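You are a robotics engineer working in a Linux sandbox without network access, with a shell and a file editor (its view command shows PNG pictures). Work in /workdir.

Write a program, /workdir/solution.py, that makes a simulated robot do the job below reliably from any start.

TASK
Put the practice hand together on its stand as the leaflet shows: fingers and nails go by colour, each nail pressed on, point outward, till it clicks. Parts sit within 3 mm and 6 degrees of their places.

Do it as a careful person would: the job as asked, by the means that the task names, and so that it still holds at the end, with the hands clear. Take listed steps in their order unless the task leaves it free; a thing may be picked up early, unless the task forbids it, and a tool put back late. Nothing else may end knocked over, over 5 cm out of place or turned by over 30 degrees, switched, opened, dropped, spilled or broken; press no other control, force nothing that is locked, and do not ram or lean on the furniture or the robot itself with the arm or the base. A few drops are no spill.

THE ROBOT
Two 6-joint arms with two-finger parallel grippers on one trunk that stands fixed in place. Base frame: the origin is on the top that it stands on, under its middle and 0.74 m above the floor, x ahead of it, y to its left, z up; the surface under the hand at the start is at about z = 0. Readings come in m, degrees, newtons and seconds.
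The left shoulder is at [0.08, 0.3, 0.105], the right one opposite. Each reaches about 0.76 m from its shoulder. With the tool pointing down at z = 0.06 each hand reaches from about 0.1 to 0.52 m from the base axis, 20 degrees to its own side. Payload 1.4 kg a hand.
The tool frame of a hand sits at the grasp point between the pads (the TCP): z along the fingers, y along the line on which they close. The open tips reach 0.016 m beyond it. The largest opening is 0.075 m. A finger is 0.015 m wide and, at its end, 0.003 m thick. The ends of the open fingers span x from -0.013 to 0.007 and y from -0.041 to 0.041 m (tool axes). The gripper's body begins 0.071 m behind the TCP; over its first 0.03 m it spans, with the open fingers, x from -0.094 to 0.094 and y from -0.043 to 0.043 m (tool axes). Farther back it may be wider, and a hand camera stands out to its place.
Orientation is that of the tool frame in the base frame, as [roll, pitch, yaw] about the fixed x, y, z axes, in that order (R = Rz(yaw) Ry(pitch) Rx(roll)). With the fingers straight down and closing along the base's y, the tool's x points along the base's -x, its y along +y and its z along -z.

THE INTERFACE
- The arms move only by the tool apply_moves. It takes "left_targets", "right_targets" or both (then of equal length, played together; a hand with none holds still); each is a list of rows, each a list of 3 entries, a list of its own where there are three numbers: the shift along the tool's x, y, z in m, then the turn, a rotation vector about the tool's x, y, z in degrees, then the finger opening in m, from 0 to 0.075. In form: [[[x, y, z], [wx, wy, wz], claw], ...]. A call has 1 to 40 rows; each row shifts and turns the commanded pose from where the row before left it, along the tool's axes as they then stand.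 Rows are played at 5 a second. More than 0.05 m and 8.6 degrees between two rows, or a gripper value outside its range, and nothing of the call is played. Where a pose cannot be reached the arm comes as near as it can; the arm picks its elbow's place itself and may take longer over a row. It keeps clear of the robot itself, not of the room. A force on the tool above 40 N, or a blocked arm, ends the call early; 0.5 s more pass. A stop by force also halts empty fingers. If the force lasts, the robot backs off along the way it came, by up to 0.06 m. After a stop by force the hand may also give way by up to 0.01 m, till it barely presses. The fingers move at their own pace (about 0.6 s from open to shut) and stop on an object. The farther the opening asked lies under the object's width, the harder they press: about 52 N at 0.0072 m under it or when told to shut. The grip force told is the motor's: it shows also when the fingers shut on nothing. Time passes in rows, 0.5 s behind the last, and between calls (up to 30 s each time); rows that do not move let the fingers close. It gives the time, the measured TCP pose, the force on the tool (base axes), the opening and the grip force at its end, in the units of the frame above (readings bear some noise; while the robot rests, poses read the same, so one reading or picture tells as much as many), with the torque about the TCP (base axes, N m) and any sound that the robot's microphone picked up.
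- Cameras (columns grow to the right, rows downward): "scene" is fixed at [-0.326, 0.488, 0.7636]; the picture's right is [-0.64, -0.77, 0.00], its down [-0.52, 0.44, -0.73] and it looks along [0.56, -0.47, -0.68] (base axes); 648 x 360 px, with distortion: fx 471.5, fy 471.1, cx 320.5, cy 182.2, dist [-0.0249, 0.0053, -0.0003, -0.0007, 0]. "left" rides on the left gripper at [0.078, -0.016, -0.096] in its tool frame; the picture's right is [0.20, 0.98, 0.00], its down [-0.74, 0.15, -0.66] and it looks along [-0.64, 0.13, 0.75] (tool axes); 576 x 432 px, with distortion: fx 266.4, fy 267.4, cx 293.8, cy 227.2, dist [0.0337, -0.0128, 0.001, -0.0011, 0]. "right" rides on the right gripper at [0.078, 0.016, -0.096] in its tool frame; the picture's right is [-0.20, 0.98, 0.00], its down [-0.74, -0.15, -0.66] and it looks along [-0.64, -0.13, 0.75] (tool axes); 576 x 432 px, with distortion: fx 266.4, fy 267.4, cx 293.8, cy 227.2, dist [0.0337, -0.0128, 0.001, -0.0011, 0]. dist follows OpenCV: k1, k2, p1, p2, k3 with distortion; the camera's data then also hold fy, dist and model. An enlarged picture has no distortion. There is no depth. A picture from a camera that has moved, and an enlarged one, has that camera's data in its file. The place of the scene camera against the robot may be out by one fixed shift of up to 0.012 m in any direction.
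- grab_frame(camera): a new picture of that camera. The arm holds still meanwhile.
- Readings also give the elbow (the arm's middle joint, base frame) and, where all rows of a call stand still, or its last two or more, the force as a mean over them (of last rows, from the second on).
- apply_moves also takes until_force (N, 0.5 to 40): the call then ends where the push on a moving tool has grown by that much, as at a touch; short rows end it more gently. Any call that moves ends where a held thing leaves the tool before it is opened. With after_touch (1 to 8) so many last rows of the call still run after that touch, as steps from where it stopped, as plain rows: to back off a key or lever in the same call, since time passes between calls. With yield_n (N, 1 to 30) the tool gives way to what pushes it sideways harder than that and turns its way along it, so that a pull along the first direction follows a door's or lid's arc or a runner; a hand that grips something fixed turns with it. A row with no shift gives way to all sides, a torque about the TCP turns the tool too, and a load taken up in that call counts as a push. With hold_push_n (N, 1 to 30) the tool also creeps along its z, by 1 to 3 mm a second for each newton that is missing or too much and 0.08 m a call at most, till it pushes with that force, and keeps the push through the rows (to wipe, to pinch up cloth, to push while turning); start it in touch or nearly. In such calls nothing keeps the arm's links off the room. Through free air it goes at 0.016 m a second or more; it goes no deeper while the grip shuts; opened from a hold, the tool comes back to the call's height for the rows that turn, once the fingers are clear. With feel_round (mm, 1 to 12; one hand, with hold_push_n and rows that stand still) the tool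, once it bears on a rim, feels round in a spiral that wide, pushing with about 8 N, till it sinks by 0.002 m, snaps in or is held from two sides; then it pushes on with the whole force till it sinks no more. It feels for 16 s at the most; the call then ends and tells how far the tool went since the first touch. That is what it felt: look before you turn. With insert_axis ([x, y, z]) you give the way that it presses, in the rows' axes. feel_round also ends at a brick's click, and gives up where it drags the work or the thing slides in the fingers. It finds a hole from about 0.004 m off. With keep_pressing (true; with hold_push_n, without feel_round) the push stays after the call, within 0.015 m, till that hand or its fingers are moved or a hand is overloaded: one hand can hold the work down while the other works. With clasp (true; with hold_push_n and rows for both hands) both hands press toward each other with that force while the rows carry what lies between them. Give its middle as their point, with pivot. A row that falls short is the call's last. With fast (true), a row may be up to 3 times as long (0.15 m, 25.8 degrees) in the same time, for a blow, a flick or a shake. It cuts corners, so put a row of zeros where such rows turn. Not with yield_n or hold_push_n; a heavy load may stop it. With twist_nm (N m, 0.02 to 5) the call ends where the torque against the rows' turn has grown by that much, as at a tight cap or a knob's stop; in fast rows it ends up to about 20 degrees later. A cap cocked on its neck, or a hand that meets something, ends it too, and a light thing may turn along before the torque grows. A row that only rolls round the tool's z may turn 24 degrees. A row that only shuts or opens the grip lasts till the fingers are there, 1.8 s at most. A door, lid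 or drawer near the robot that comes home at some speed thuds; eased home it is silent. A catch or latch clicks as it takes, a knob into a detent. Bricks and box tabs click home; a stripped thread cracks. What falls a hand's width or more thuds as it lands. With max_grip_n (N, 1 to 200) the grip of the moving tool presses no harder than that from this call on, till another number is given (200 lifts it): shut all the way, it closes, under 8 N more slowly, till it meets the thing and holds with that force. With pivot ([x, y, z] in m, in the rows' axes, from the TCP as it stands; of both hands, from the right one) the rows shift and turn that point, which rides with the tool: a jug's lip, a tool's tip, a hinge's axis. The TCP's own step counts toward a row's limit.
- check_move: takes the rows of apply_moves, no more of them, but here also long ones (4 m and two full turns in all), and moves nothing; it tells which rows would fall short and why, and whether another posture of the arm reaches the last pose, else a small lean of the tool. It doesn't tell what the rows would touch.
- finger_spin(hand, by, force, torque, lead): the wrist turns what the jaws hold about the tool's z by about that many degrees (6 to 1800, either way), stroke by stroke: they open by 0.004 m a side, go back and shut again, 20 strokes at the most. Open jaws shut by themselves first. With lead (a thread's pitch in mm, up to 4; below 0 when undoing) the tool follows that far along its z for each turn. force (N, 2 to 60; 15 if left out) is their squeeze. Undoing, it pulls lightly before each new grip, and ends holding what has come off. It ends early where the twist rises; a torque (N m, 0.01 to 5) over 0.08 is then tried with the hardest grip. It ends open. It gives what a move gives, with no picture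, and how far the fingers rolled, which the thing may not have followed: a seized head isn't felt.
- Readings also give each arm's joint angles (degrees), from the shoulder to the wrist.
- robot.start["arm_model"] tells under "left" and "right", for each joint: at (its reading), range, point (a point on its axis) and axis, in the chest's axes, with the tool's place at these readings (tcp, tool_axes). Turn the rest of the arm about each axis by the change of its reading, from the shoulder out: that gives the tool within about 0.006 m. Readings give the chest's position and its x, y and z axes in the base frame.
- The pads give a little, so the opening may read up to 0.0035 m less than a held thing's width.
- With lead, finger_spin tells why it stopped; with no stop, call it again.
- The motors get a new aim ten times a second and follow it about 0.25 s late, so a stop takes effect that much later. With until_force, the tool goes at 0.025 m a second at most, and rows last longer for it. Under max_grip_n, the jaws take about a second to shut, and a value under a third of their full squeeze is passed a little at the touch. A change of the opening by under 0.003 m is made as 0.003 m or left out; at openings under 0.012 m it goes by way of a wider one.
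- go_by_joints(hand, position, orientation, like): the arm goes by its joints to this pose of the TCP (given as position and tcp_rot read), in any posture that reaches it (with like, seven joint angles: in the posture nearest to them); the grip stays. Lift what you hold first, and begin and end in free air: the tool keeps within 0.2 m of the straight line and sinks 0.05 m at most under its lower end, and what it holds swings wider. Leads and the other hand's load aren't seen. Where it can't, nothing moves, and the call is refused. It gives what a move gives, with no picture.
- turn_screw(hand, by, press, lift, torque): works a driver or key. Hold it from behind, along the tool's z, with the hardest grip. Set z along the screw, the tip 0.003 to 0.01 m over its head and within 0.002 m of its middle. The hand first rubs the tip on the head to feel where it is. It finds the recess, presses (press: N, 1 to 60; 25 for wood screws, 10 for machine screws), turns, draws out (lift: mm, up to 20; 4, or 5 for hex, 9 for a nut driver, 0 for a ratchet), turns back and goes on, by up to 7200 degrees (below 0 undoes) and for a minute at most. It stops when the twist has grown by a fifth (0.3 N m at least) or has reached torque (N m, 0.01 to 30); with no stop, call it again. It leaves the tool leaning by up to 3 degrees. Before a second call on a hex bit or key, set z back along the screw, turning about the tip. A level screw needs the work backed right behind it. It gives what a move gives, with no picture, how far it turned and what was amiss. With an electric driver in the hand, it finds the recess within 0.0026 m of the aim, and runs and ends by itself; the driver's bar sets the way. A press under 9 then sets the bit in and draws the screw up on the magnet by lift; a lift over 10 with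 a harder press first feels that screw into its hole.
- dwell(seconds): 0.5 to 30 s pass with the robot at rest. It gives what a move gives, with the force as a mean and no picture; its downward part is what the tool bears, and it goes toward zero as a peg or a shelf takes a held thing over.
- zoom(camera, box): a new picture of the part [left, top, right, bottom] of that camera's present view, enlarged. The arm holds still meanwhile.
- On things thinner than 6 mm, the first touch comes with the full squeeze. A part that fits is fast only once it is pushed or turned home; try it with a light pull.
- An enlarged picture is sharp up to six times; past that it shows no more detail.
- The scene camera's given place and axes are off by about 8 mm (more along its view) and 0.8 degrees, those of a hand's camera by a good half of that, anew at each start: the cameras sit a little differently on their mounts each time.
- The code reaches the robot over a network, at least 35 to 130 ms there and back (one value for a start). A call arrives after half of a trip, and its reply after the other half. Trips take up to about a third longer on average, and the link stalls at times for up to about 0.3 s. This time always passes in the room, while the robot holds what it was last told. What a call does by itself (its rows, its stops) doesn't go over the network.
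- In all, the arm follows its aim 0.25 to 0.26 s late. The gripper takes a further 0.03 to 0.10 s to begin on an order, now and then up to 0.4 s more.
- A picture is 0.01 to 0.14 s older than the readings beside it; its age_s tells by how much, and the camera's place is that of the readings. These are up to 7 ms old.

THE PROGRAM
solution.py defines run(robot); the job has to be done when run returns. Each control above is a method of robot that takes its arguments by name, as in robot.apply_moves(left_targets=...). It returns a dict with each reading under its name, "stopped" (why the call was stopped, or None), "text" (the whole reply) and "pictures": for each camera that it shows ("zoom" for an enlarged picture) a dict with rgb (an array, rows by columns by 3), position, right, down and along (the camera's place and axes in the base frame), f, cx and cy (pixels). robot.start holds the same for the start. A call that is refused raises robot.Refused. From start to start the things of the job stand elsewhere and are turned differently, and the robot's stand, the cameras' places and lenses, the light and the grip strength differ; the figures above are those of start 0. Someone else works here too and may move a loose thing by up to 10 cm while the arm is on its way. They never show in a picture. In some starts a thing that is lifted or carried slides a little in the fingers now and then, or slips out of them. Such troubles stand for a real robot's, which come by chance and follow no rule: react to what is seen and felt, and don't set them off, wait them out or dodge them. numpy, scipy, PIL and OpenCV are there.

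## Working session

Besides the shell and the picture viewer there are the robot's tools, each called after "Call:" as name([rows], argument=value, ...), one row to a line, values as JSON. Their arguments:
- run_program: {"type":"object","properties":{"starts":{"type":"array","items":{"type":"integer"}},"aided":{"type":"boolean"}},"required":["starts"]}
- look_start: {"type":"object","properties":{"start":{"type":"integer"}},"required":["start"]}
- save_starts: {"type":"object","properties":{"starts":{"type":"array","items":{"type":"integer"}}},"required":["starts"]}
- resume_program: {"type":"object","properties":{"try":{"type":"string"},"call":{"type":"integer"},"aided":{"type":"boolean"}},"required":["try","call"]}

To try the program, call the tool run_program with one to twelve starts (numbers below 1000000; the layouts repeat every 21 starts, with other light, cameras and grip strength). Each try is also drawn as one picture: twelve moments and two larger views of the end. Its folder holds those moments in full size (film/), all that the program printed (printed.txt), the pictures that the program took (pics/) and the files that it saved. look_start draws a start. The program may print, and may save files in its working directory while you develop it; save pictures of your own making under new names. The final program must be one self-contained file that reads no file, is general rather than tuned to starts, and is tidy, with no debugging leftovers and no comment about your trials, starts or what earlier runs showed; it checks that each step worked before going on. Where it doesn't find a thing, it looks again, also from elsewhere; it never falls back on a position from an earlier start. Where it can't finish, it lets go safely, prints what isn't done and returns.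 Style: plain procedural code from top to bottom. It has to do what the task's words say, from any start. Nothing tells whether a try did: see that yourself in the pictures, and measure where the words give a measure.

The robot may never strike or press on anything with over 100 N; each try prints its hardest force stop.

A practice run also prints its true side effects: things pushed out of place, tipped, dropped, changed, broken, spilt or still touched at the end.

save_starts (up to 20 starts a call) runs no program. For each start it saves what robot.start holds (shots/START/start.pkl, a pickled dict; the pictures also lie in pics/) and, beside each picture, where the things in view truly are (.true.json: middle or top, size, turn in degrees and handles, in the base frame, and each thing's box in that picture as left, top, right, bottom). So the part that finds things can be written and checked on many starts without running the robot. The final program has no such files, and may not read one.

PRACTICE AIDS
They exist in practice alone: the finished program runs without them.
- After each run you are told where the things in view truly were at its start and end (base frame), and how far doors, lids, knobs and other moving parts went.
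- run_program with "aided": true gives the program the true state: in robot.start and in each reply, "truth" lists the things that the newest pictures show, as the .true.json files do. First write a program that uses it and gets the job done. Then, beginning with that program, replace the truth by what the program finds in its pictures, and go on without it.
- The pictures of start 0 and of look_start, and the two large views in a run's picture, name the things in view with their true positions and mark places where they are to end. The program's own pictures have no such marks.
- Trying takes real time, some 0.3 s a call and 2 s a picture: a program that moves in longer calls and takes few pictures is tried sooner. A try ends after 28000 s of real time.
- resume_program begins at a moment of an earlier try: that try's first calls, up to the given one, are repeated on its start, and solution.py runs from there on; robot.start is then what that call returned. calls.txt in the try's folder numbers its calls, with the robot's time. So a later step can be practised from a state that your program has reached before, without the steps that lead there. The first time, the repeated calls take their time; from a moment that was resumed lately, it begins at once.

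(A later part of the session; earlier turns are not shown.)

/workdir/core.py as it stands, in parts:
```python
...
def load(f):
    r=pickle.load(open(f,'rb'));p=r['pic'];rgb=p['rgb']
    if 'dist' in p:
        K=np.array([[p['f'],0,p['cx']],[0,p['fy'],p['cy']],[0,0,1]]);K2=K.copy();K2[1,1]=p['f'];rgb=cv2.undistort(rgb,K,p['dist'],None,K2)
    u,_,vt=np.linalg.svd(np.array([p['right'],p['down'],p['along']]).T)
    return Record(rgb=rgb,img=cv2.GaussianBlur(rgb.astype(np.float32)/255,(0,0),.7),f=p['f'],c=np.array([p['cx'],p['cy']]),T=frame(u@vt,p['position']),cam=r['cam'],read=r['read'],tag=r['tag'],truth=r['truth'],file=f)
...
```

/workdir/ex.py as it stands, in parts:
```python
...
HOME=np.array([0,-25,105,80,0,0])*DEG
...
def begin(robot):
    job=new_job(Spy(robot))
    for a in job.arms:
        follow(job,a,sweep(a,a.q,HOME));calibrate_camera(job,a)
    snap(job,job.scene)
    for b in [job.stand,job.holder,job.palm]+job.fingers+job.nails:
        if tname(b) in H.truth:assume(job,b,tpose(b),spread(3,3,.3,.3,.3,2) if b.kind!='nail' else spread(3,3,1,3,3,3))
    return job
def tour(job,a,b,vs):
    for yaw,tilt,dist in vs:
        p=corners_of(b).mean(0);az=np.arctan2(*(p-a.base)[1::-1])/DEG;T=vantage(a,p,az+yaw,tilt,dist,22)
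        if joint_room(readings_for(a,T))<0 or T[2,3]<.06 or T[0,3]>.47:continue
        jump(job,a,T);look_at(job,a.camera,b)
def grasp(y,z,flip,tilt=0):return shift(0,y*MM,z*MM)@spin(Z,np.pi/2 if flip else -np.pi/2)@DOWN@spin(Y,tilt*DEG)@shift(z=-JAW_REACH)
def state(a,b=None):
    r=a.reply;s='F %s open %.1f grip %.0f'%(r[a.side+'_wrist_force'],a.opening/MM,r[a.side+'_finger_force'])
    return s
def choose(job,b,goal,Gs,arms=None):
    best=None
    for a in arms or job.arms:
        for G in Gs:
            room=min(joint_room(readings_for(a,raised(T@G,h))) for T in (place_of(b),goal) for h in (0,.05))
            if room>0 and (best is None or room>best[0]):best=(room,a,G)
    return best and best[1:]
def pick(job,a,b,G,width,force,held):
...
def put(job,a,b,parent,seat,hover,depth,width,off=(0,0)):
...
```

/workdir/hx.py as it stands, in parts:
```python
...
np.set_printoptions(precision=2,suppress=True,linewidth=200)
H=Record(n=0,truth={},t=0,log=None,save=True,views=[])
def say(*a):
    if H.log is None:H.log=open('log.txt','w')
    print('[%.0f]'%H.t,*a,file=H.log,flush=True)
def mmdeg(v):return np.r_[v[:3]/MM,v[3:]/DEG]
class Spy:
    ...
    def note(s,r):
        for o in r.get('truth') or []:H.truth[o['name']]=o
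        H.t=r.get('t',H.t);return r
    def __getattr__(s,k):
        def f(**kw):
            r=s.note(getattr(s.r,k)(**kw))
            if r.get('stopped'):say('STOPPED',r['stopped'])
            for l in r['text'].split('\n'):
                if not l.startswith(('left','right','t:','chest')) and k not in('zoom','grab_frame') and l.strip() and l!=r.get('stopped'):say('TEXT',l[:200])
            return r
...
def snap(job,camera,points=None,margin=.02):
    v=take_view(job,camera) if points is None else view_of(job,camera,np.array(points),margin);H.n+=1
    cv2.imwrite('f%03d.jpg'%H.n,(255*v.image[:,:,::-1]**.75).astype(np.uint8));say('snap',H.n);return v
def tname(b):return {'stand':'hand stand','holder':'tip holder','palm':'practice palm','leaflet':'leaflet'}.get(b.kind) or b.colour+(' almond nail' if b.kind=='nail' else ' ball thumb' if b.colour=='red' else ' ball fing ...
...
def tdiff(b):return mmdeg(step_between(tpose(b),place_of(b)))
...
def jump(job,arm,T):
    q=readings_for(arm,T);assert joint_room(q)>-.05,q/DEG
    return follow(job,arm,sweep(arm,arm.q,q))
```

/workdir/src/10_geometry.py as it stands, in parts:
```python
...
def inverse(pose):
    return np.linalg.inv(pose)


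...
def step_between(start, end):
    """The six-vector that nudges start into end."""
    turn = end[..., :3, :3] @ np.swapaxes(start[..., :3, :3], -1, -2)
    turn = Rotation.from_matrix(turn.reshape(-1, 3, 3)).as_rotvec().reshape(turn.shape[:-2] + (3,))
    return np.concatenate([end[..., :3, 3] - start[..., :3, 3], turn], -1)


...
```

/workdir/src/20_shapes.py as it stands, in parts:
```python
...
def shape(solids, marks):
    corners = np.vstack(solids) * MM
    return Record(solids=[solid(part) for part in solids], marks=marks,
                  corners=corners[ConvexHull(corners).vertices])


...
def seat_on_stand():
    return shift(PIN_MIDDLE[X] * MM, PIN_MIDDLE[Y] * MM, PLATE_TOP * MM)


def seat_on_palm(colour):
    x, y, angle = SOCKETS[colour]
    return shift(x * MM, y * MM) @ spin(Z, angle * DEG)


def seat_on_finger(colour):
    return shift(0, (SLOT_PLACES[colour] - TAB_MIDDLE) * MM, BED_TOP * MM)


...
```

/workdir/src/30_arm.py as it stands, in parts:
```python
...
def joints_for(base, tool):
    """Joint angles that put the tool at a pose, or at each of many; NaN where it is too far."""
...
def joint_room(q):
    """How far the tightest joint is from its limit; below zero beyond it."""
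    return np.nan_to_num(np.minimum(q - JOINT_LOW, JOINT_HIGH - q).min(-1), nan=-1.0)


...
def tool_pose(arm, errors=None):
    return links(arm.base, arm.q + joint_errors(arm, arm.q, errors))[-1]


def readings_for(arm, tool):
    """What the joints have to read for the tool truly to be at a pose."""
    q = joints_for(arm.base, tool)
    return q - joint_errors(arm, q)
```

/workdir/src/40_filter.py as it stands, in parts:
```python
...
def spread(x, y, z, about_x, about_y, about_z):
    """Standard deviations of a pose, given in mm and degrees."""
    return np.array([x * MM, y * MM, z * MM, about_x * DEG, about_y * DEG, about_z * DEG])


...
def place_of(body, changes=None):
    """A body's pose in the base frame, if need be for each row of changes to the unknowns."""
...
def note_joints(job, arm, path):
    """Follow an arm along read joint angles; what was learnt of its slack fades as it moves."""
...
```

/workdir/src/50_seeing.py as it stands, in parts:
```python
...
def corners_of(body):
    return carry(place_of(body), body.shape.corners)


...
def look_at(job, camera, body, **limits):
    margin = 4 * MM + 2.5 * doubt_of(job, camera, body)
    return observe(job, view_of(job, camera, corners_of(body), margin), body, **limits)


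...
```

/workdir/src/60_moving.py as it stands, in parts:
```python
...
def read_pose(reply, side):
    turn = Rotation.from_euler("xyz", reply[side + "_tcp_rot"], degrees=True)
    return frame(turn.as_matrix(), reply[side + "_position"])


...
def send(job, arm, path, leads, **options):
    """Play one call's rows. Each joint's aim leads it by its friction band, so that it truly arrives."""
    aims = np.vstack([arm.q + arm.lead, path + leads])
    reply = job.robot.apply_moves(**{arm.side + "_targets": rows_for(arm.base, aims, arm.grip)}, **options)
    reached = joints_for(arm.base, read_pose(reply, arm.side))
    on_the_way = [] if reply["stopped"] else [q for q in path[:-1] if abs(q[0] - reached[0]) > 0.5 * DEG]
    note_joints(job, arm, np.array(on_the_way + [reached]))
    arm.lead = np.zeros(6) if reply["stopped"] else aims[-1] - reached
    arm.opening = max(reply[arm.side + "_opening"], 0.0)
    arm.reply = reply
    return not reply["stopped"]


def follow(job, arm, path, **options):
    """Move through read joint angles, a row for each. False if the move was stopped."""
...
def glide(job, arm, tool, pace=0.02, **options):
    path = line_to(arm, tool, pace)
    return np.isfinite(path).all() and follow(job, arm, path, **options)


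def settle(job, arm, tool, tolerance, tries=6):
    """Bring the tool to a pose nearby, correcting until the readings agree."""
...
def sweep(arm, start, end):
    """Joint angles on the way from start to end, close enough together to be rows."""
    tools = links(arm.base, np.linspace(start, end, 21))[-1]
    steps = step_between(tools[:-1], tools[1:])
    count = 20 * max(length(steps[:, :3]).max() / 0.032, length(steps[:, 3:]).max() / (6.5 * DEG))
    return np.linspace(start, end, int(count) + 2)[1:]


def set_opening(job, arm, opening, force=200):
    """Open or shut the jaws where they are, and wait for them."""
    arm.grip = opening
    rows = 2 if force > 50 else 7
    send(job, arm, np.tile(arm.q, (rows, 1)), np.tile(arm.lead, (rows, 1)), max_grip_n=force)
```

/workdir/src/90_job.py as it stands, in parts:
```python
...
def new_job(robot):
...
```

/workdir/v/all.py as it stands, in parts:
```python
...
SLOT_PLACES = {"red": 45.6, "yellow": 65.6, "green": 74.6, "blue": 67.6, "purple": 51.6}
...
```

View /tmp/m.png

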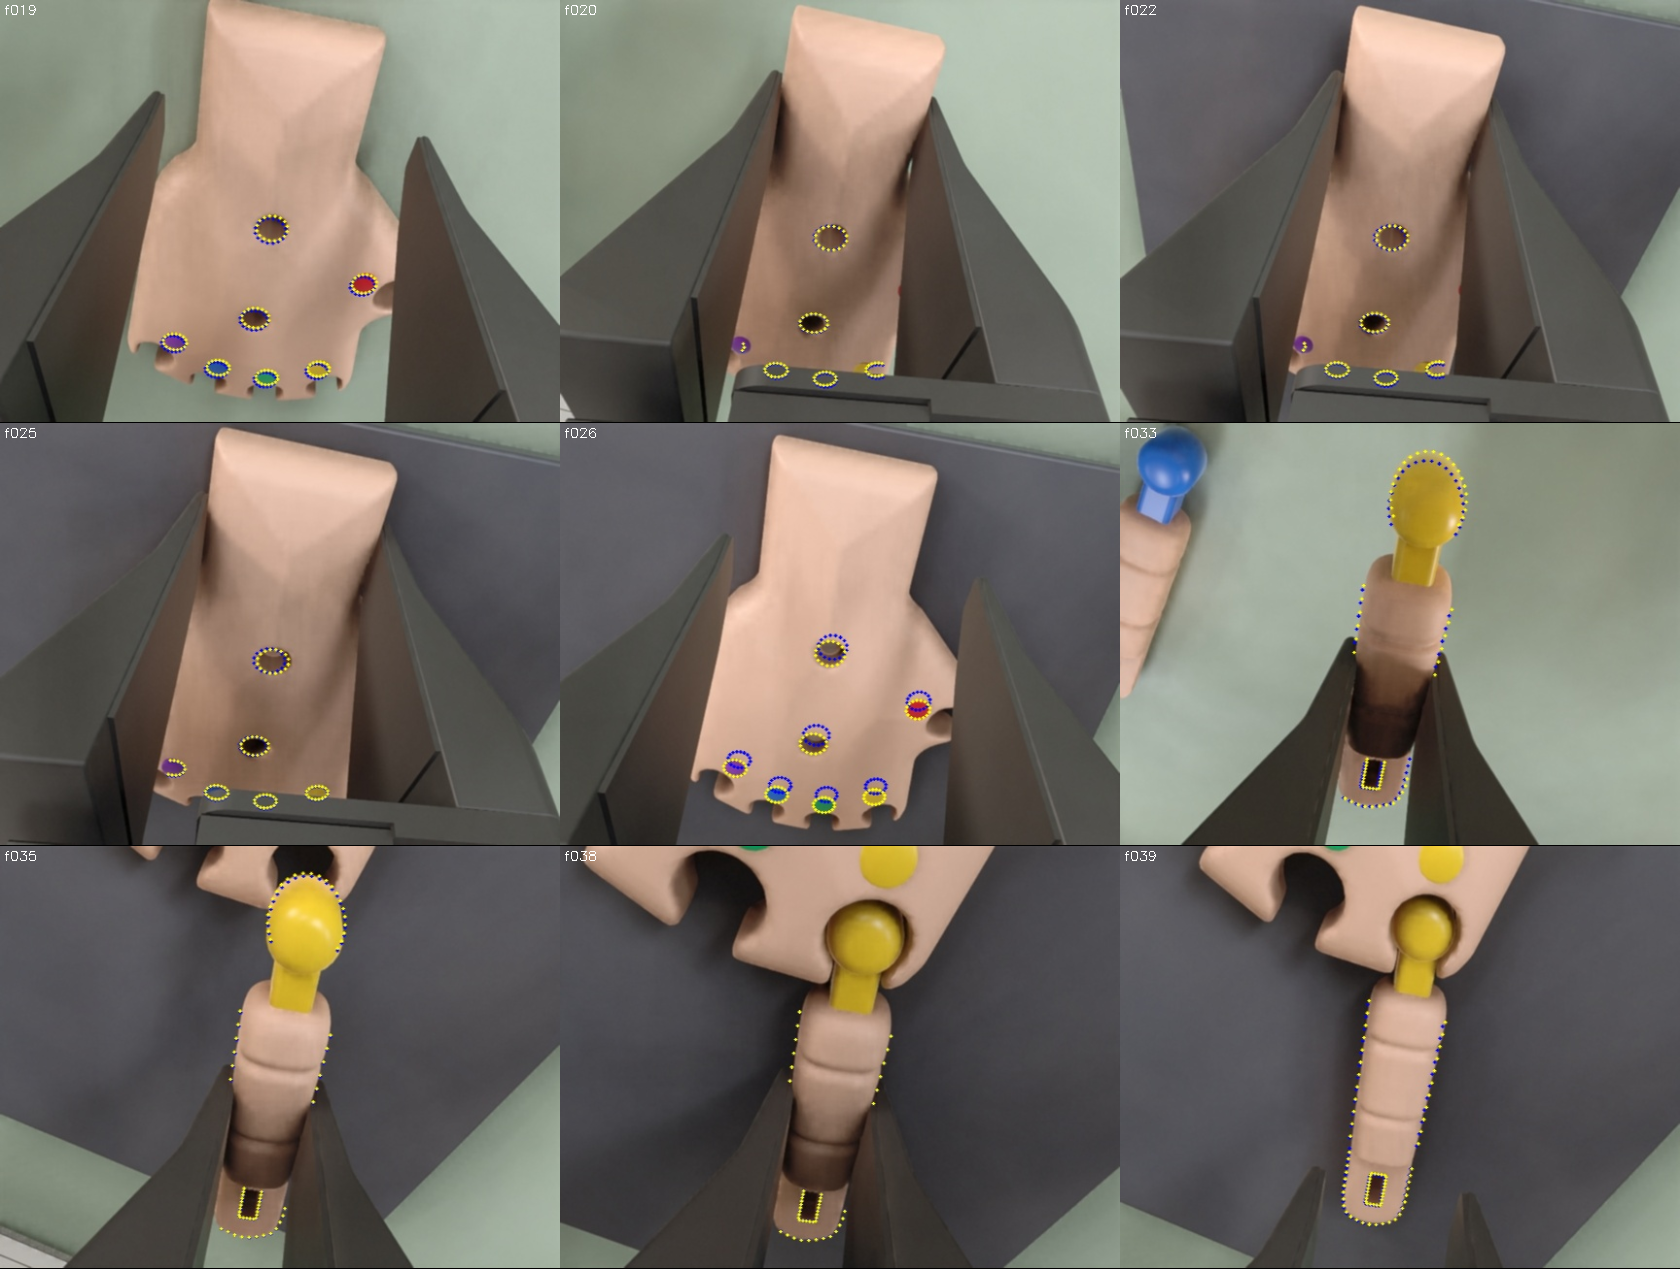

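```bash
cd /workdir && python3 - <<'E'
import pickle,cv2,numpy as np
ims=[]
for k in (22,25):
    d=pickle.load(open(f'runs/016_start10/f{k:03d}.pkl','rb'));print(d['focal'],d['centre'],d['size'],d['rel'][:3,3])
    ims.append(d['image'][:,:,::-1])
h=max(i.shape[0] for i in ims)
cv2.imwrite('/tmp/m.png',np.hstack([np.pad(i,((0,h-i.shape[0]),(0,0),(0,0))) for i in ims]))
E
ls runs/016_start10 runs/016_start10/film; cat runs/016_start10/printed.txt | head
```

```text
486.7 [328.7 152. ] [576 435] [-0.01910111  0.03213473  0.16753214]
485.4 [327.7 152.1] [576 435] [-0.01839169  0.03216203  0.16675853]
runs/016_start10:
calls.txt
f001.jpg
f002.jpg
f003.jpg
f004.jpg
f005.jpg
f006.jpg
f007.jpg
f008.jpg
f008.pkl
f009.jpg
f009.pkl
f010.jpg
f010.pkl
f011.jpg
f011.pkl
f012.jpg
f012.pkl
f013.jpg
f013.pkl
f014.jpg
f014.pkl
f015.jpg
f015.pkl
f016.jpg
f016.pkl
f017.jpg
f017.pkl
f018.jpg
f018.pkl
f019.jpg
f019.pkl
f020.jpg
f020.pkl
f021.jpg
f021.pkl
f022.jpg
f022.pkl
f023.jpg
f023.pkl
f024.jpg
f024.pkl
f025.jpg
f025.pkl
f026.jpg
f026.pkl
f027.jpg
f027.pkl
f028.jpg
f028.pkl
f029.jpg
f029.pkl
f030.jpg
f030.pkl
f031.jpg
f031.pkl
f032.jpg
f032.pkl
f033.jpg
f033.pkl
f034.jpg
f034.pkl
f035.jpg
f035.pkl
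f036.jpg
f036.pkl
f037.jpg
f037.pkl
f038.jpg
f038.pkl
f039.jpg
f039.pkl
f040.jpg
f040.pkl
f041.jpg
f041.pkl
f042.jpg
f042.pkl
f043.jpg
f043.pkl
f044.jpg
f044.pkl
f045.jpg
f045.pkl
f046.jpg
f046.pkl
f047.jpg
f047.pkl
f048.jpg
f048.pkl
film
film.png
log.txt
pics
printed.txt
solution.py

runs/016_start10/film:
00_0s.png
01_22s.png
02_37s.png
03_59s.png
04_69s.png
05_86s.png
06_96s.png
07_125s.png
08_142s.png
09_167s.png
10_190s.png
11_215s.png
```

View /tmp/m.png

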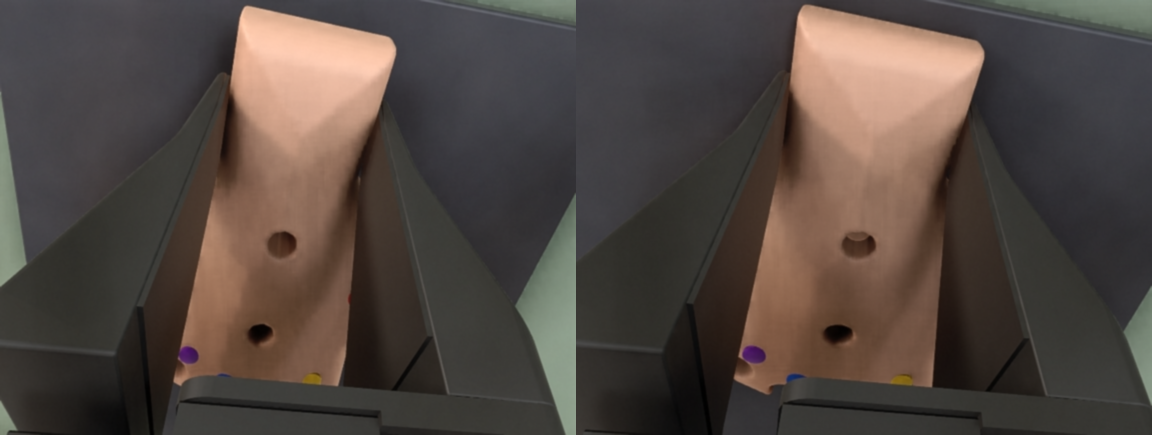

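```bash
cd /workdir && cat >> hx.py <<'E'
def _pack(v,job):
    if isinstance(v,Record):
        for i,a in enumerate(job.arms):
            if v is a:return ('@arm',i)
        for i,b in enumerate(job.bodies):
            if v is b:return ('@body',i)
        return ('@rec',{k:_pack(x,job) for k,x in vars(v).items() if not callable(x)})
    if isinstance(v,list):return [_pack(x,job) for x in v]
    if isinstance(v,dict):return {k:_pack(x,job) for k,x in v.items() if k not in('pictures','arm_model')}
    return v
def _unpack(v,job):
    if isinstance(v,tuple) and len(v)==2 and isinstance(v[0],str) and v[0][:1]=='@':
        return job.arms[v[1]] if v[0]=='@arm' else job.bodies[v[1]] if v[0]=='@body' else Record(**_unpack(v[1],job))
    if isinstance(v,list):return [_unpack(x,job) for x in v]
    if isinstance(v,dict):return {k:_unpack(x,job) for k,x in v.items()}
    return v
def checkpoint(job):
    d=lambda r,skip:{k:_pack(v,job) for k,v in vars(r).items() if k not in skip}
    pickle.dump(dict(job=d(job,('robot','bodies','arms')),arms=[d(a,()) for a in job.arms],bodies=[d(b,('shape',)) for b in job.bodies],truth=H.truth,n=H.n),open('ck%d.pkl'%H.calls,'wb'));say('CHECKPOINT',H.calls)
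def restore(robot,path):
    s=pickle.load(open('/workdir/runs/'+path,'rb'))
    job=new_job(Record(start=pickle.load(open('/workdir/shots/0/start.pkl','rb'))));job.robot=robot and Spy(robot)
    for r,d in zip([job]+job.arms+job.bodies,[s['job']]+s['arms']+s['bodies']):vars(r).update(_unpack(d,job))
    H.truth=s['truth'];H.n=s['n'];H.calls=int(path.split('ck')[-1][:-4]);return job
E
python3 - <<'E'
s=open('/workdir/hx.py').read()
s=s.replace("H=Record(n=0,","H=Record(calls=0,n=0,").replace("            r=s.note(getattr(s.r,k)(**kw))","            H.calls+=1;r=s.note(getattr(s.r,k)(**kw))")
open('/workdir/hx.py','w').write(s)
E
cat > solution.py <<'E'
import sys; sys.path.insert(0,'/workdir')
from ex import *
def run(robot):
    job=begin(robot);L,R=job.arms;H.save=2
    vs=[(0,0,.2),(60,0,.2),(-60,0,.2),(20,20,.2),(-100,-10,.2),(100,-10,.2),(-30,-15,.2)]
    tour(job,L,job.palm,vs);tour(job,L,job.stand,[(y,t,.24) for y,t,_ in vs])
    c=choose(job,job.palm,place_of(job.stand)@seat_on_stand(),[grasp(-54,3,True),grasp(-43,3,False),grasp(-54,3,True,10)],[L]);assert c
    pick(job,L,job.palm,c[1],.065,20,spread(1,.3,1,1,1,.5))
    put(job,L,job.palm,job.stand,seat_on_stand(),.021,0.0,.06)
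    tour(job,L,job.palm,vs[:3]);follow(job,L,sweep(L,L.q,HOME));tour(job,R,job.palm,vs)
    for f in job.fingers:
        c=choose(job,f,place_of(job.palm)@seat_on_palm(f.colour),[grasp(SLOT_PLACES[f.colour]*.55+3,2.5,k,t) for k in(0,1) for t in (0,-12,12,-25,25)])
        if not c:say('no way',f.name);continue
        a,G=c;pick(job,a,f,G,.032,15,spread(1,.3,1,1,1,1));put(job,a,f,job.palm,seat_on_palm(f.colour),.023,0.,.026);f.seated=True
    checkpoint(job)
    for f in job.fingers:
      for n in job.nails:
        for a in job.arms:
          say(f.name,f.seated,n.name,a.side,[(k,t) for k in (0,1) for t in (-25,-12,0,12,25) if choose(job,n,place_of(f)@seat_on_finger(f.colour),[grasp(-2,-2,k,t)],[a])])
E
```

```text
(no output)
```

Call:
run_program(starts=[10,19], aided=true)

```text
start 10: the program ran to its end; ended at 190 s after 157 calls; force stops 0; side effects: none; picture: runs/017_start10/film.png
truly, at the start (base frame, m): hand stand middle [0.372, 0.131, 0.015], turned -84.0 degrees; practice palm middle [0.337, 0.381, 0.011], turned -68.0 degrees; red ball thumb middle [0.361, -0.351, 0.008], turned 87.0 degrees; yellow ball finger middle [0.219, -0.109, 0.008], turned 92.0 degrees; green ball finger middle [0.029, -0.118, 0.008], turned 86.0 degrees; blue ball finger middle [0.196, -0.04, 0.008], turned 73.0 degrees; purple ball finger middle [0.26, -0.203, 0.008], turned -53.0 degrees; red almond nail middle [0.266, -0.057, 0.006], turned -5.0 degrees; yellow almond nail middle [0.205, -0.319, 0.006], turned 170.0 degrees; green almond nail middle [0.439, -0.093, 0.006], turned 3.0 degrees; blue almond nail middle [0.399, -0.112, 0.006], turned -177.0 degrees; purple almond nail middle [0.343, -0.201, 0.02], turned 90.0 degrees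; tip holder middle [0.347, -0.155, 0.01], turned 90.0 degrees; leaflet middle [0.654, 0.165, 0.133], turned -90.0 degrees; tall glass middle [0.69, -0.449, 0.075], turned -90.0 degrees; art brush middle [0.705, -0.435, 0.125], turned 5.0 degrees
truly, at the end (base frame, m): hand stand middle [0.372, 0.131, 0.015], turned -84.0 degrees; practice palm middle [0.365, 0.155, 0.033], turned -113.0 degrees; red ball thumb middle [0.361, -0.351, 0.008], turned 87.0 degrees; yellow ball finger middle [0.432, 0.18, 0.034], turned -61.0 degrees; green ball finger middle [0.451, 0.146, 0.034], turned -83.0 degrees; blue ball finger middle [0.196, -0.04, 0.008], turned 73.0 degrees; purple ball finger middle [0.26, -0.203, 0.008], turned -53.0 degrees; red almond nail middle [0.266, -0.057, 0.006], turned -5.0 degrees; yellow almond nail middle [0.205, -0.319, 0.006], turned 170.0 degrees; green almond nail middle [0.439, -0.093, 0.006], turned 3.0 degrees; blue almond nail middle [0.399, -0.112, 0.006], turned -177.0 degrees; purple almond nail middle [0.343, -0.201, 0.02], turned 90.0 degrees; leaflet middle [0.654, 0.165, 0.133], turned -90.0 degrees; tip holder middle [0.347, -0.155, 0.01], turned 90.0 degrees

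start 19: the program ran to its end; ended at 229 s after 222 calls; force stops 0; side effects: none; picture: runs/017_start19/film.png
truly, at the start (base frame, m): hand stand middle [0.288, 0.171, 0.015], turned 88.0 degrees; practice palm middle [0.299, 0.395, 0.011], turned 114.0 degrees; red ball thumb middle [0.144, -0.15, 0.008], turned -74.0 degrees; yellow ball finger middle [0.303, -0.005, 0.008], turned -71.0 degrees; green ball finger middle [0.264, -0.318, 0.008], turned 0.0 degrees; blue ball finger middle [0.172, -0.007, 0.008], turned 72.0 degrees; purple ball finger middle [0.237, -0.184, 0.008], turned 124.0 degrees; red almond nail middle [0.266, -0.104, 0.006], turned 94.0 degrees; yellow almond nail middle [0.358, -0.319, 0.006], turned 8.0 degrees; green almond nail middle [0.343, -0.063, 0.02], turned 90.0 degrees; blue almond nail middle [0.418, -0.084, 0.006], turned -7.0 degrees; purple almond nail middle [0.245, -0.238, 0.006], turned 53.0 degrees; tip holder middle [0.347, -0.155, 0.01], turned 90.0 degrees; leaflet middle [0.598, 0.039, 0.133], turned -77.0 degrees; tall glass middle [0.69, -0.449, 0.075], turned -90.0 degrees
truly, at the end (base frame, m): hand stand middle [0.288, 0.171, 0.015], turned 88.0 degrees; practice palm middle [0.33, 0.17, 0.023], turned 86.0 degrees; red ball thumb middle [0.306, 0.111, 0.02], turned 149.0 degrees; yellow ball finger middle [0.237, 0.139, 0.02], turned 108.0 degrees; green ball finger middle [0.264, -0.318, 0.008], turned 0.0 degrees; blue ball finger middle [0.235, 0.204, 0.02], turned 73.0 degrees; purple ball finger middle [0.237, -0.184, 0.008], turned 124.0 degrees; red almond nail middle [0.266, -0.104, 0.006], turned 94.0 degrees; yellow almond nail middle [0.358, -0.319, 0.006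], turned 8.0 degrees; green almond nail middle [0.343, -0.063, 0.02], turned 90.0 degrees; blue almond nail middle [0.418, -0.084, 0.006], turned -7.0 degrees; purple almond nail middle [0.245, -0.238, 0.006], turned 53.0 degrees; tip holder middle [0.347, -0.155, 0.01], turned 90.0 degrees; leaflet middle [0.598, 0.039, 0.133], turned -77.0 degrees
```

```bash
cd /workdir && grep -v "fit" runs/017_start10/log.txt | cut -c1-170 | head -40; grep -n "palm match" runs/017_start10/log.txt | sed -n 7,14p;  grep -v "fit" runs/017_start19/log.txt | grep -v " \[\]$" | grep -v False| cut -c1-150
```

```text
[12] snap 7
[66] at grasp palm [-0.19 -1.51 -0.12 -0.32  0.01  0.12] F [0.1, -0.7, -0.6] open 64.6 grip 0
[69] closed F [-1.2, 0.5, -0.7] open 46.3 grip 16
[70] held F [-0.8, 0.0, -2.3] open 46.0 grip 16 [-1.97  0.66  2.28  0.15  0.15  0.74]
[73] STOPPED stopped in row 9 (left hand): the held thing left the tool; the commanded pose is now the measured one
[81] hover palm [ 2.52 -4.33 21.59 -0.86 -0.46 -0.44]
[85] hover [-0.14 -3.01 22.53 -0.88  0.01  0.16] F [-6.5, -5.8, 11.0] open 0.0 grip 44
[87]  down [ 0.48 -2.75 21.22 -0.88 -0.08  0.14] F [-7.5, -5.8, 11.2] open 0.0 grip 44
[89] put palm [-3.31 10.9  20.15  2.18  0.51  0.33] {'name': 'practice palm', 'centre': [0.364, 0.156, 0.033], 'size': [0.103, 0.151, 0.021], 'yaw': -113.0, 'tilt': 13, '
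[99] no way red finger
[111] at grasp yellow finger [ 0.42  1.28 -0.13  0.34 -0.13  0.02] F [-0.9, 2.0, -0.9] open 32.4 grip 0
[114] closed F [-0.4, -1.2, 0.6] open 15.3 grip 14
[115] held F [0.2, 0.2, -0.8] open 15.3 grip 14 [ 1.82 -0.02  0.54 -0.23 -1.12 -0.27]
[128] hover yellow finger [ 0.11  0.83 23.59 -0.08  0.1  -0.02]
[133] hover [-0.57 -0.68 23.07 -0.38  0.27 -0.06] F [-1.3, 0.1, -0.4] open 15.3 grip 14
[134]  down [-0.54 -0.29 21.91 -0.19  0.16  0.01] F [1.2, -0.2, 0.6] open 15.3 grip 14
[135]  down [ 0.44  0.66 17.6  -0.01 -0.05 -0.01] F [0.4, -0.4, 0.1] open 15.3 grip 14
[135]  down [ 0.63  0.71 17.23  0.08 -0.16 -0.05] F [0.7, -0.6, 0.9] open 15.3 grip 14
[137]  down [ 0.57  0.83 14.49  0.1   0.07  0.34] F [0.4, -0.7, 0.0] open 15.3 grip 15
[137]  down [ 1.19  0.01 13.32 -0.12 -0.23  0.1 ] F [-0.1, -0.4, -0.8] open 15.3 grip 15
[138]  down [ 0.8   1.32 11.12  0.17 -0.26 -0.02] F [-1.3, -0.9, 0.5] open 15.3 grip 14
[139]  down [ 0.52  0.6   8.25  0.19 -0.02  0.55] F [0.1, -0.5, 1.0] open 15.3 grip 14
[140]  down [ 1.16 -0.63  8.02 -0.33 -0.32  0.06] F [-1.8, 0.2, -0.2] open 15.3 grip 14
[141]  down [ 2.37  0.95  4.41  0.05 -0.54  0.15] F [1.2, -0.9, 0.6] open 15.3 grip 14
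[142]  down [ 1.99  0.79  4.09 -0.04 -0.44  0.04] F [0.5, -0.3, 0.9] open 15.3 grip 15
[143]  down [ 1.96  1.6   3.36  0.45 -0.46  0.2 ] F [2.7, -1.1, 3.6] open 15.3 grip 15
[144]  down [ 1.76  1.39  2.29  0.45 -0.57  0.02] F [0.5, -0.1, 2.9] open 15.3 grip 15
[147] put yellow finger [-1.   -0.06 -1.15  0.02  0.01 -0.04] {'name': 'yellow ball finger', 'centre': [0.429, 0.183, 0.036], 'size': [0.017, 0.083, 0.016], 'yaw': -54.0,
[157] at grasp green finger [ 0.43 -0.22 -0.57  0.13 -0.23 -0.13] F [-0.7, -2.1, 4.9] open 32.2 grip 0
[160] closed F [-0.4, -0.4, 2.9] open 15.6 grip 15
[161] held F [-0.3, -0.1, -1.4] open 15.5 grip 14 [ 1.4  -0.21 -0.68  0.08 -0.59 -0.45]
[174] hover green finger [-0.57  0.68 22.47  0.13  0.14 -0.17]
[176] hover [ 0.06  0.7  23.35 -0.01  0.09  0.08] F [-1.2, 1.4, -0.7] open 15.5 grip 15
[177]  down [ 0.79  0.69 23.28 -0.03 -0.23 -0.28] F [-0.5, 0.5, -0.4] open 15.5 grip 14
[178]  down [ 0.22  0.49 19.39  0.08 -0.01  0.13] F [2.6, -1.4, 0.4] open 15.5 grip 15
[179]  down [-0.18 -0.52 15.95 -0.23 -0.3  -0.01] F [-0.6, -0.1, 0.7] open 15.5 grip 14
[180]  down [ 0.34  1.61 15.56  0.17 -0.21  0.15] F [-0.2, -0.5, 0.9] open 15.5 grip 14
[181]  down [-0.37  1.49 13.24  0.18 -0.04 -0.01] F [-0.3, 0.1, 0.1] open 15.5 grip 14
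[182]  down [ 0.56 -0.24  9.53 -0.03 -0.18  0.37] F [-0.1, -0.6, 1.0] open 15.5 grip 15
[183]  down [-0.35 -0.08  9.4  -0.01 -0.02 -0.07] F [0.4, -0.2, 0.3] open 15.5 grip 15
18:[61] fit 18 left palm match 0.93 n 104 surprise 1.1 [-0.59 -0.39  0.14 -0.04  0.02 -0.  ]
19:[62] fit 19 left palm match 0.96 n 107 surprise 1.7 [-0.86 -0.56 -0.16 -0.08  0.1  -0.05]
22:[70] fit 20 left palm match 0.74 n 66 surprise 2.2 [-0.2   0.63 -0.76 -0.54  0.07 -0.8 ]
26:[75] fit 22 left palm match 0.17 n 7 surprise 1.5 [ 0.17  0.    0.36  0.22 -1.2   0.05]
33:[89] fit 26 left palm match 0.22 n 23 surprise 2.5 [-1.01 -0.86 -1.66  0.79  1.54 -4.23]
35:[91] fit 27 left palm match 0.16 n 18 surprise 3.3 [-2.27 -2.95 -2.76  2.15 -0.33 -1.87]
36:[95] fit 28 left palm match 0.17 n 19 surprise 2.6 [-2.41 -2.51  1.94  1.29 -1.76 -1.05]
44:[122] fit 32 left palm match 0.03 n 1 surprise 2.3 [-0.29 -2.17  0.85  1.46 -0.66 -3.11]
[12] snap 7
[71] at grasp palm [-1.09  0.   -0.96 -0.06  0.11 -0.18] F [-0.4, -0.6, -1.0] open 64.8 grip 0
[74] closed F [-0.3, 0.1, -0.4] open 45.6 grip 18
[75] held F [-1.0, -0.3, -2.7] open 45.6 grip 17 [-0.73 -0.77  2.91  0.01 -1.63 -0.42]
[84] hover palm [-1.14  0.9  21.78  0.15  0.19  0.05]
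[87] hover [ 0.03 -0.15 20.32 -0.16 -0.05  0.04] F [1.4, -0.6, -1.8] open 45.6 grip 17
[87]  down [-0.29  1.42 18.58  0.24  0.05  0.06] F [-1.1, -0.6, -1.5] open 45.6 grip 17
[88]  down [ 1.39  0.51 17.59  0.14 -0.06 -0.37] F [1.3, -1.5, -2.4] open 45.6 grip 16
[89]  down [ 0.04 -0.18 14.88  0.15  0.05  0.02] F [-0.5, 0.4, -2.0] open 45.6 grip 17
[90]  down [ 0.35 -0.34 11.5  -0.14 -0.15  0.22] F [1.7, -0.5, -2.3] open 45.8 grip 17
[90]  down [-0.15 -0.28  9.71 -0.14  0.14 -0.01] F [-1.2, 1.4, -1.3] open 45.8 grip 18
[91]  down [-0.07 -0.45  9.74 -0.23 -0.05  0.31] F [0.4, 0.3, -1.2] open 45.6 grip 16
[92]  down [-0.56 -0.97  8.64 -0.23  0.05  0.32] F [0.7, -0.2, -1.5] open 45.6 grip 17
[94]  down [-0.94 -0.68  4.03 -0.43  0.34 -0.04] F [1.3, 0.5, 1.7] open 48.4 grip 22
[94]  down [-0.15 -0.58  3.03 -0.22 -0.05  0.15] F [0.7, -0.2, 0.6] open 48.4 grip 22
[95]  down [-0.42 -0.49  2.13 -0.22  0.04  0.05] F [-0.9, 1.0, 2.3] open 48.4 grip 22
[96]  down [-0.42 -0.9   1.96 -0.32  0.04  0.04] F [1.2, -0.5, 2.8] open 48.4 grip 22
[99] put palm [-0.69  1.21  0.96  1.41  0.68 -1.34] {'name': 'practice palm', 'centre': [0.33, 0.17, 0.023], 'size': [0.103, 0.151, 0.021], 'yaw': 86.
[120] at grasp red finger [-0.72 -0.43  0.9  -0.16  0.27  0.14] F [-1.4, 0.2, 2.6] open 32.3 grip 0
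[123] closed F [0.0, 1.6, 2.7] open 16.9 grip 10
[124] held F [0.5, 0.3, -1.1] open 16.9 grip 10 [ 0.04  0.68  0.17  0.81 -0.28  1.34]
[136] hover red finger [ 1.78  0.82 21.53  0.07 -0.41 -0.13]
[141] hover [-0.96  1.17 23.29 -0.03  0.21 -0.4 ] F [0.1, -0.6, 0.7] open 16.9 grip 10
[142]  down [-1.19  0.52 21.51  0.07  0.12  0.02] F [0.4, -0.8, 0.3] open 16.9 grip 10
[143]  down [ 1.7  -0.27 18.64 -0.01 -0.06  0.52] F [-0.1, 0.4, 0.3] open 16.9 grip 10
[144]  down [ 1.79  0.3  15.22 -0.02 -0.36 -0.19] F [0.1, 0.5, -0.4] open 16.9 grip 10
[145]  down [ 1.94 -0.56 14.67 -0.31 -0.37  0.02] F [-0.2, -0.5, 0.2] open 16.9 grip 10
[146]  down [-0.5   0.22 12.72  0.07  0.22  0.01] F [-0.3, 0.2, 1.3] open 16.9 grip 10
[146]  down [-0.46  0.19 10.71  0.07  0.22  0.05] F [-0.4, 0.6, 0.4] open 16.9 grip 10
[147]  down [ 0.15 -0.43  8.27 -0.03  0.12 -0.19] F [-1.0, 0.0, 1.2] open 16.9 grip 9
[148]  down [ 0.42  0.1   5.06 -0.02 -0.37  0.08] F [-0.2, 1.1, 0.5] open 16.9 grip 10
[148]  down [-0.84 -0.46  5.73 -0.23  0.21  0.19] F [0.9, -0.4, 0.8] open 16.9 grip 10
[150]  down [ 0.24 -0.45  0.43 -0.04 -0.08 -0.36] F [-0.6, 1.0, 1.2] open 16.9 grip 10
[150]  down [ 0.6  -0.52 -0.46 -0.13 -0.27 -0.13] F [-1.2, 1.4, -0.4] open 16.9 grip 10
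[151]  down [ 0.07 -0.07 -0.32 -0.03 -0.08  0.13] F [-0.2, -0.2, 0.1] open 16.9 grip 10
[153] put red finger [ 0.58 -0.69  0.94  0.86 -0.73 -0.41] {'name': 'red ball thumb', 'centre': [0.306, 0.111, 0.02], 'size': [0.019, 0.063, 0.016], '
[161] at grasp yellow finger [-1.23  0.93 -1.03  0.2  -0.03  0.32] F [0.6, -0.2, 0.3] open 31.9 grip 0
[164] closed F [0.2, 0.4, 0.5] open 16.0 grip 11
[165] held F [0.3, -0.8, -1.1] open 16.0 grip 10 [ 0.43 -0.04 -0.6  -0.35 -1.26  0.75]
[178] hover yellow finger [-0.18  0.74 22.58 -0.08 -0.01 -0.19]
[180] hover [ 0.23  0.66 22.67  0.15 -0.    0.22] F [-0.2, -1.2, -0.5] open 16.0 grip 10
[180]  down [ 0.74  0.14 20.85 -0.25 -0.11  0.08] F [0.1, 0.3, -0.4] open 16.0 grip 11
[181]  down [ 0.37  1.34 18.55  0.04  0.18 -0.02] F [0.6, -0.2, 0.2] open 16.0 grip 10
[182]  down [ 0.53  0.15 15.98 -0.04 -0.2   0.11] F [-0.4, 0.8, -0.5] open 16.0 grip 10
[183]  down [ 0.72  1.37 13.06  0.25 -0.1   0.02] F [-1.1, 0.3, 0.7] open 16.0 grip 10
[183]  down [ 0.29  0.53 12.69 -0.05  0.08 -0.03] F [-1.6, 0.3, 0.0] open 16.0 grip 11
[184]  down [ 0.31  0.51 11.02  0.16 -0.2   0.21] F [-0.2, 0.4, 0.1] open 16.0 grip 11
[185]  down [-0.21  0.41  8.02  0.15  0.08 -0.16] F [-0.5, 0.2, 0.8] open 16.0 grip 10
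[186]  down [-0.32  0.41  7.52  0.16 -0.    0.29] F [0.0, 0.2, 0.2] open 16.0 grip 10
[187]  down [ 0.07  0.22  4.78  0.06 -0.01  0.04] F [0.7, 0.3, 1.8] open 16.0 grip 10
[188]  down [-0.23  0.1   2.52  0.26 -0.11 -0.06] F [0.3, 0.6, 1.0] open 16.0 grip 10
[188]  down [ 0.16  0.01  0.34 -0.04 -0.11  0.18] F [1.0, 0.5, 1.6] open 16.0 grip 10
[189]  down [ 0.08  0.27  0.55 -0.05  0.07 -0.17] F [0.0, -0.8, 0.6] open 16.0 grip 10
[191] put yellow finger [-0.35  0.59  2.19  0.16  2.08 -0.18] {'name': 'yellow ball finger', 'centre': [0.237, 0.139, 0.02], 'size': [0.017, 0.083, 0.
[191] no way green finger
[198] at grasp blue finger [ 0.77  0.82  0.73 -0.15 -0.1   0.17] F [-0.1, 1.1, 2.2] open 31.9 grip 0
[201] closed F [0.3, 0.9, 3.0] open 15.5 grip 12
[202] held F [0.1, 0.8, -1.1] open 15.5 grip 12 [ 0.91  0.2   0.82  0.11 -0.15  0.14]
[211] hover blue finger [-0.47 -0.56 22.96 -0.24 -0.    0.11]
[216] hover [-0.23  0.14 22.36  0.08  0.03 -0.05] F [-1.1, 0.9, -1.4] open 15.5 grip 12
[217]  down [-0.23 -0.4  21.13 -0.02  0.03 -0.1 ] F [-0.1, -0.5, 1.4] open 15.5 grip 12
[218]  down [ 0.17  1.83 18.47  0.18 -0.14  0.39] F [0.9, 0.3, 0.8] open 15.5 grip 12
[219]  down [-0.08  1.51 16.8   0.38 -0.05  0.18] F [0.8, 0.0, -0.4] open 15.5 grip 12
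[220]  down [-0.16  0.32 15.15  0.19 -0.05  0.19] F [-0.6, 0.3, -0.2] open 15.5 grip 13
[221]  down [-0.12  0.26 13.1  -0.   -0.06  0.06] F [1.0, 0.2, 1.5] open 15.5 grip 12
[222]  down [-0.3  -0.12 10.26 -0.1   0.03 -0.23] F [0.7, 0.6, 0.7] open 15.5 grip 13
[222]  down [-0.28 -0.06  8.33 -0.19  0.04 -0.09] F [0.0, 0.1, -0.5] open 15.5 grip 12
[223]  down [-0.15  0.22  5.5  -0.29  0.04 -0.06] F [0.1, -0.8, 0.3] open 15.5 grip 13
[224]  down [-0.05  0.47  3.99  0.11  0.04  0.  ] F [-1.5, 0.6, -1.0] open 15.5 grip 13
[225]  down [ 1.09 -0.47  1.85  0.01 -0.44  0.19] F [0.4, 0.3, 0.4] open 15.5 grip 12
[226]  down [ 0.33 -0.36  0.43 -0.08 -0.06 -0.2 ] F [0.1, -0.5, -0.3] open 15.5 grip 12
[226]  down [-0.3  -0.29 -0.08 -0.09  0.14 -0.06] F [0.0, 0.4, 0.0] open 15.5 grip 12
[229] put blue finger [-0.45  0.7   1.67  0.84  1.29 -0.  ] {'name': 'blue ball finger', 'centre': [0.235, 0.204, 0.02], 'size': [0.017, 0.085, 0.016]
[229] no way purple finger
[229] CHECKPOINT 222
[229] red finger True red nail left [(0, -25), (0, -12), (0, 0), (0, 12), (1, -25), (1, -12), (1, 0), (1, 12), (1, 25)]
[229] red finger True yellow nail right [(0, -25), (0, -12)]
[229] red finger True green nail left [(0, -25), (0, -12)]
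[229] red finger True green nail right [(0, -25), (0, -12)]
[229] red finger True blue nail left [(0, -25), (0, -12), (0, 0)]
[229] red finger True purple nail left [(0, -25), (0, -12)]
[229] yellow finger True red nail left [(0, 0), (0, 12)]
[229] yellow finger True yellow nail right [(0, -25), (0, -12)]
[229] yellow finger True green nail right [(0, -25), (0, -12)]
[229] yellow finger True blue nail left [(0, 0)]
[229] blue finger True red nail left [(0, 12)]
```

```bash
cd /workdir && cat > solution.py <<'E'
import sys; sys.path.insert(0,'/workdir')
from ex import *
def run(robot):
    job=restore(robot,'017_start19/ck222.pkl');L,R=job.arms;H.save=2
    vs=[(0,0,.17),(60,0,.17),(-60,0,.17)]
    for f,n,a,G in ((0,0,L,grasp(-2,-2,0,0)),(1,3,L,grasp(-2,-2,0,0))):
        f=job.fingers[f];n=job.nails[n]
        tour(job,a,n,vs);say('nail',tdiff(n))
        pick(job,a,n,G,.028,10,spread(1,.3,1,3,4,3));checkpoint(job)
        put(job,a,n,f,seat_on_finger(f.colour),.009,0.001,.024);checkpoint(job)
        set_opening(job,a,0)
        for k in (0,1):
            T=lambda h:place_of(f)@seat_on_finger(f.colour)@grasp(-3.5,6.4+h,k)
            if joint_room(readings_for(a,T(0)))>0:break
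        jump(job,a,T(30));glide(job,a,T(6));settle(job,a,T(6),.7*MM);snap(job,a.camera,corners_of(n),.01)
        for i in range(12):
            a.robot=None
            r=job.robot.apply_moves(**{a.side+'_targets':[[[0,0,.003],[0,0,0],0]]});a.reply=r
            note_joints(job,a,[joints_for(a.base,read_pose(r,a.side))]);say('press',i,mmdeg(step_between(T(0),tool_pose(a))),state(a),H.truth[tname(n)]['centre'],H.truth[tname(n)]['tilt'])
            if r[a.side+'_wrist_force'][2]>25:break
        snap(job,a.camera,corners_of(n),.01)
        r=job.robot.apply_moves(**{a.side+'_targets':[[[0,0,-.003*(i+1)],[0,0,0],0]]});note_joints(job,a,[joints_for(a.base,read_pose(r,a.side))]);a.lead*=0
        glide(job,a,T(50));set_opening(job,a,.05);look_at(job,a.camera,n);say('nail',mmdeg(step_between(np.eye(4),inverse(place_of(f)@seat_on_finger(f.colour))@place_of(n))),H.truth[tname(n)])
E
```

```text
(no output)
```

Call:
resume_program(try="017_start19", call=222, aided=true)

```text
start 19: the program crashed; ended at 289 s after 66 calls; force stops 0; side effects: ph nail3 is still touched; picture: runs/018_start19/film.png
truly, at the start (base frame, m): hand stand middle [0.288, 0.171, 0.015], turned 88.0 degrees; practice palm middle [0.299, 0.395, 0.011], turned 114.0 degrees; red ball thumb middle [0.144, -0.15, 0.008], turned -74.0 degrees; yellow ball finger middle [0.303, -0.005, 0.008], turned -71.0 degrees; green ball finger middle [0.264, -0.318, 0.008], turned 0.0 degrees; blue ball finger middle [0.172, -0.007, 0.008], turned 72.0 degrees; purple ball finger middle [0.237, -0.184, 0.008], turned 124.0 degrees; red almond nail middle [0.266, -0.104, 0.006], turned 94.0 degrees; yellow almond nail middle [0.358, -0.319, 0.006], turned 8.0 degrees; green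 almond nail middle [0.343, -0.063, 0.02], turned 90.0 degrees; blue almond nail middle [0.418, -0.084, 0.006], turned -7.0 degrees; purple almond nail middle [0.245, -0.238, 0.006], turned 53.0 degrees; tip holder middle [0.347, -0.155, 0.01], turned 90.0 degrees; leaflet middle [0.598, 0.039, 0.133], turned -77.0 degrees; tall glass middle [0.69, -0.449, 0.075], turned -90.0 degrees
truly, at the end (base frame, m): hand stand middle [0.288, 0.171, 0.015], turned 88.0 degrees; practice palm middle [0.33, 0.17, 0.023], turned 87.0 degrees; yellow ball finger middle [0.237, 0.139, 0.02], turned 108.0 degrees; green ball finger middle [0.264, -0.318, 0.008], turned 0.0 degrees; purple ball finger middle [0.237, -0.184, 0.008], turned 124.0 degrees; red almond nail middle [0.296, 0.087, 0.027], turned 152.0 degrees; yellow almond nail middle [0.358, -0.319, 0.006], turned 8.0 degrees; green almond nail middle [0.343, -0.063, 0.02], turned 90.0 degrees; blue almond nail middle [0.418, -0.085, 0.055], turned -9.0 degrees; purple almond nail middle [0.245, -0.238, 0.006], turned 53.0 degrees; tip holder middle [0.347, -0.155, 0.01], turned 90.0 degrees; leaflet middle [0.598, 0.039, 0.133], turned -77.0 degrees
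  r = _umath_linalg.det(a, signature=signature)
Traceback (most recent call last):
  File "solution.py", line 9, in run
    pick(job,a,n,G,.028,10,spread(1,.3,1,3,4,3));checkpoint(job)
    ~~~~^^^^^^^^^^^^^^^^^^^^^^^^^^^^^^^^^^^^^^^^
  File "/workdir/ex.py", line 40, in pick
    glide(job,a,raised(tool_pose(a),.05));look_at(job,a.camera,b);say('held',state(a),mmdeg(step_between(inverse(G),b.pose)))
                                          ~~~~~~~^^^^^^^^^^^^^^^^
  File "/workdir/v/all.py", line 675, in look_at
    def look_at(job, camera, body, **limits):
                                ^^^^^^^^^^^^^
  File "/workdir/v/all.py", line 671, in doubt_of
    """How far off a body may be from where a camera expects it, in m."""
                            ^^^^^^^^^^^^^^^^^^^^^^^^^^^
  File "/workdir/v/all.py", line 412, in sighting
    """A body's expected pose before a camera, with its slopes and covariance."""
                   ^^^^^^^^^^^^^^^^^^^^^^^^^^^^^^^^^^^^^^^^^^^^^^^^^^^^^^^^^^^^^^
  File "/workdir/v/all.py", line 387, in slopes_of
    poses = pose_for(np.vstack([np.zeros(len(job.covariance)), 1e-6 * np.eye(len(job.covariance))]))
                     ^^^^^^^^^^^^^^^^^^^^^^^^^^^^^^^^^
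  File "/workdir/v/all.py", line 66, in step_between
    turn = Rotation.from_matrix(turn.reshape(-1, 3, 3)).as_rotvec().reshape(turn.shape[:-2] + (3,))
           ~~~~~~~~~~~~~~~~~~~~^^^^^^^^^^^^^^^^^^^^^^^^
  File "scipy/spatial/transform/_rotation.pyx", line 1159, in scipy.spatial.transform._rotation.Rotation.from_matrix
numpy.linalg.LinAlgError: SVD did not converge
```

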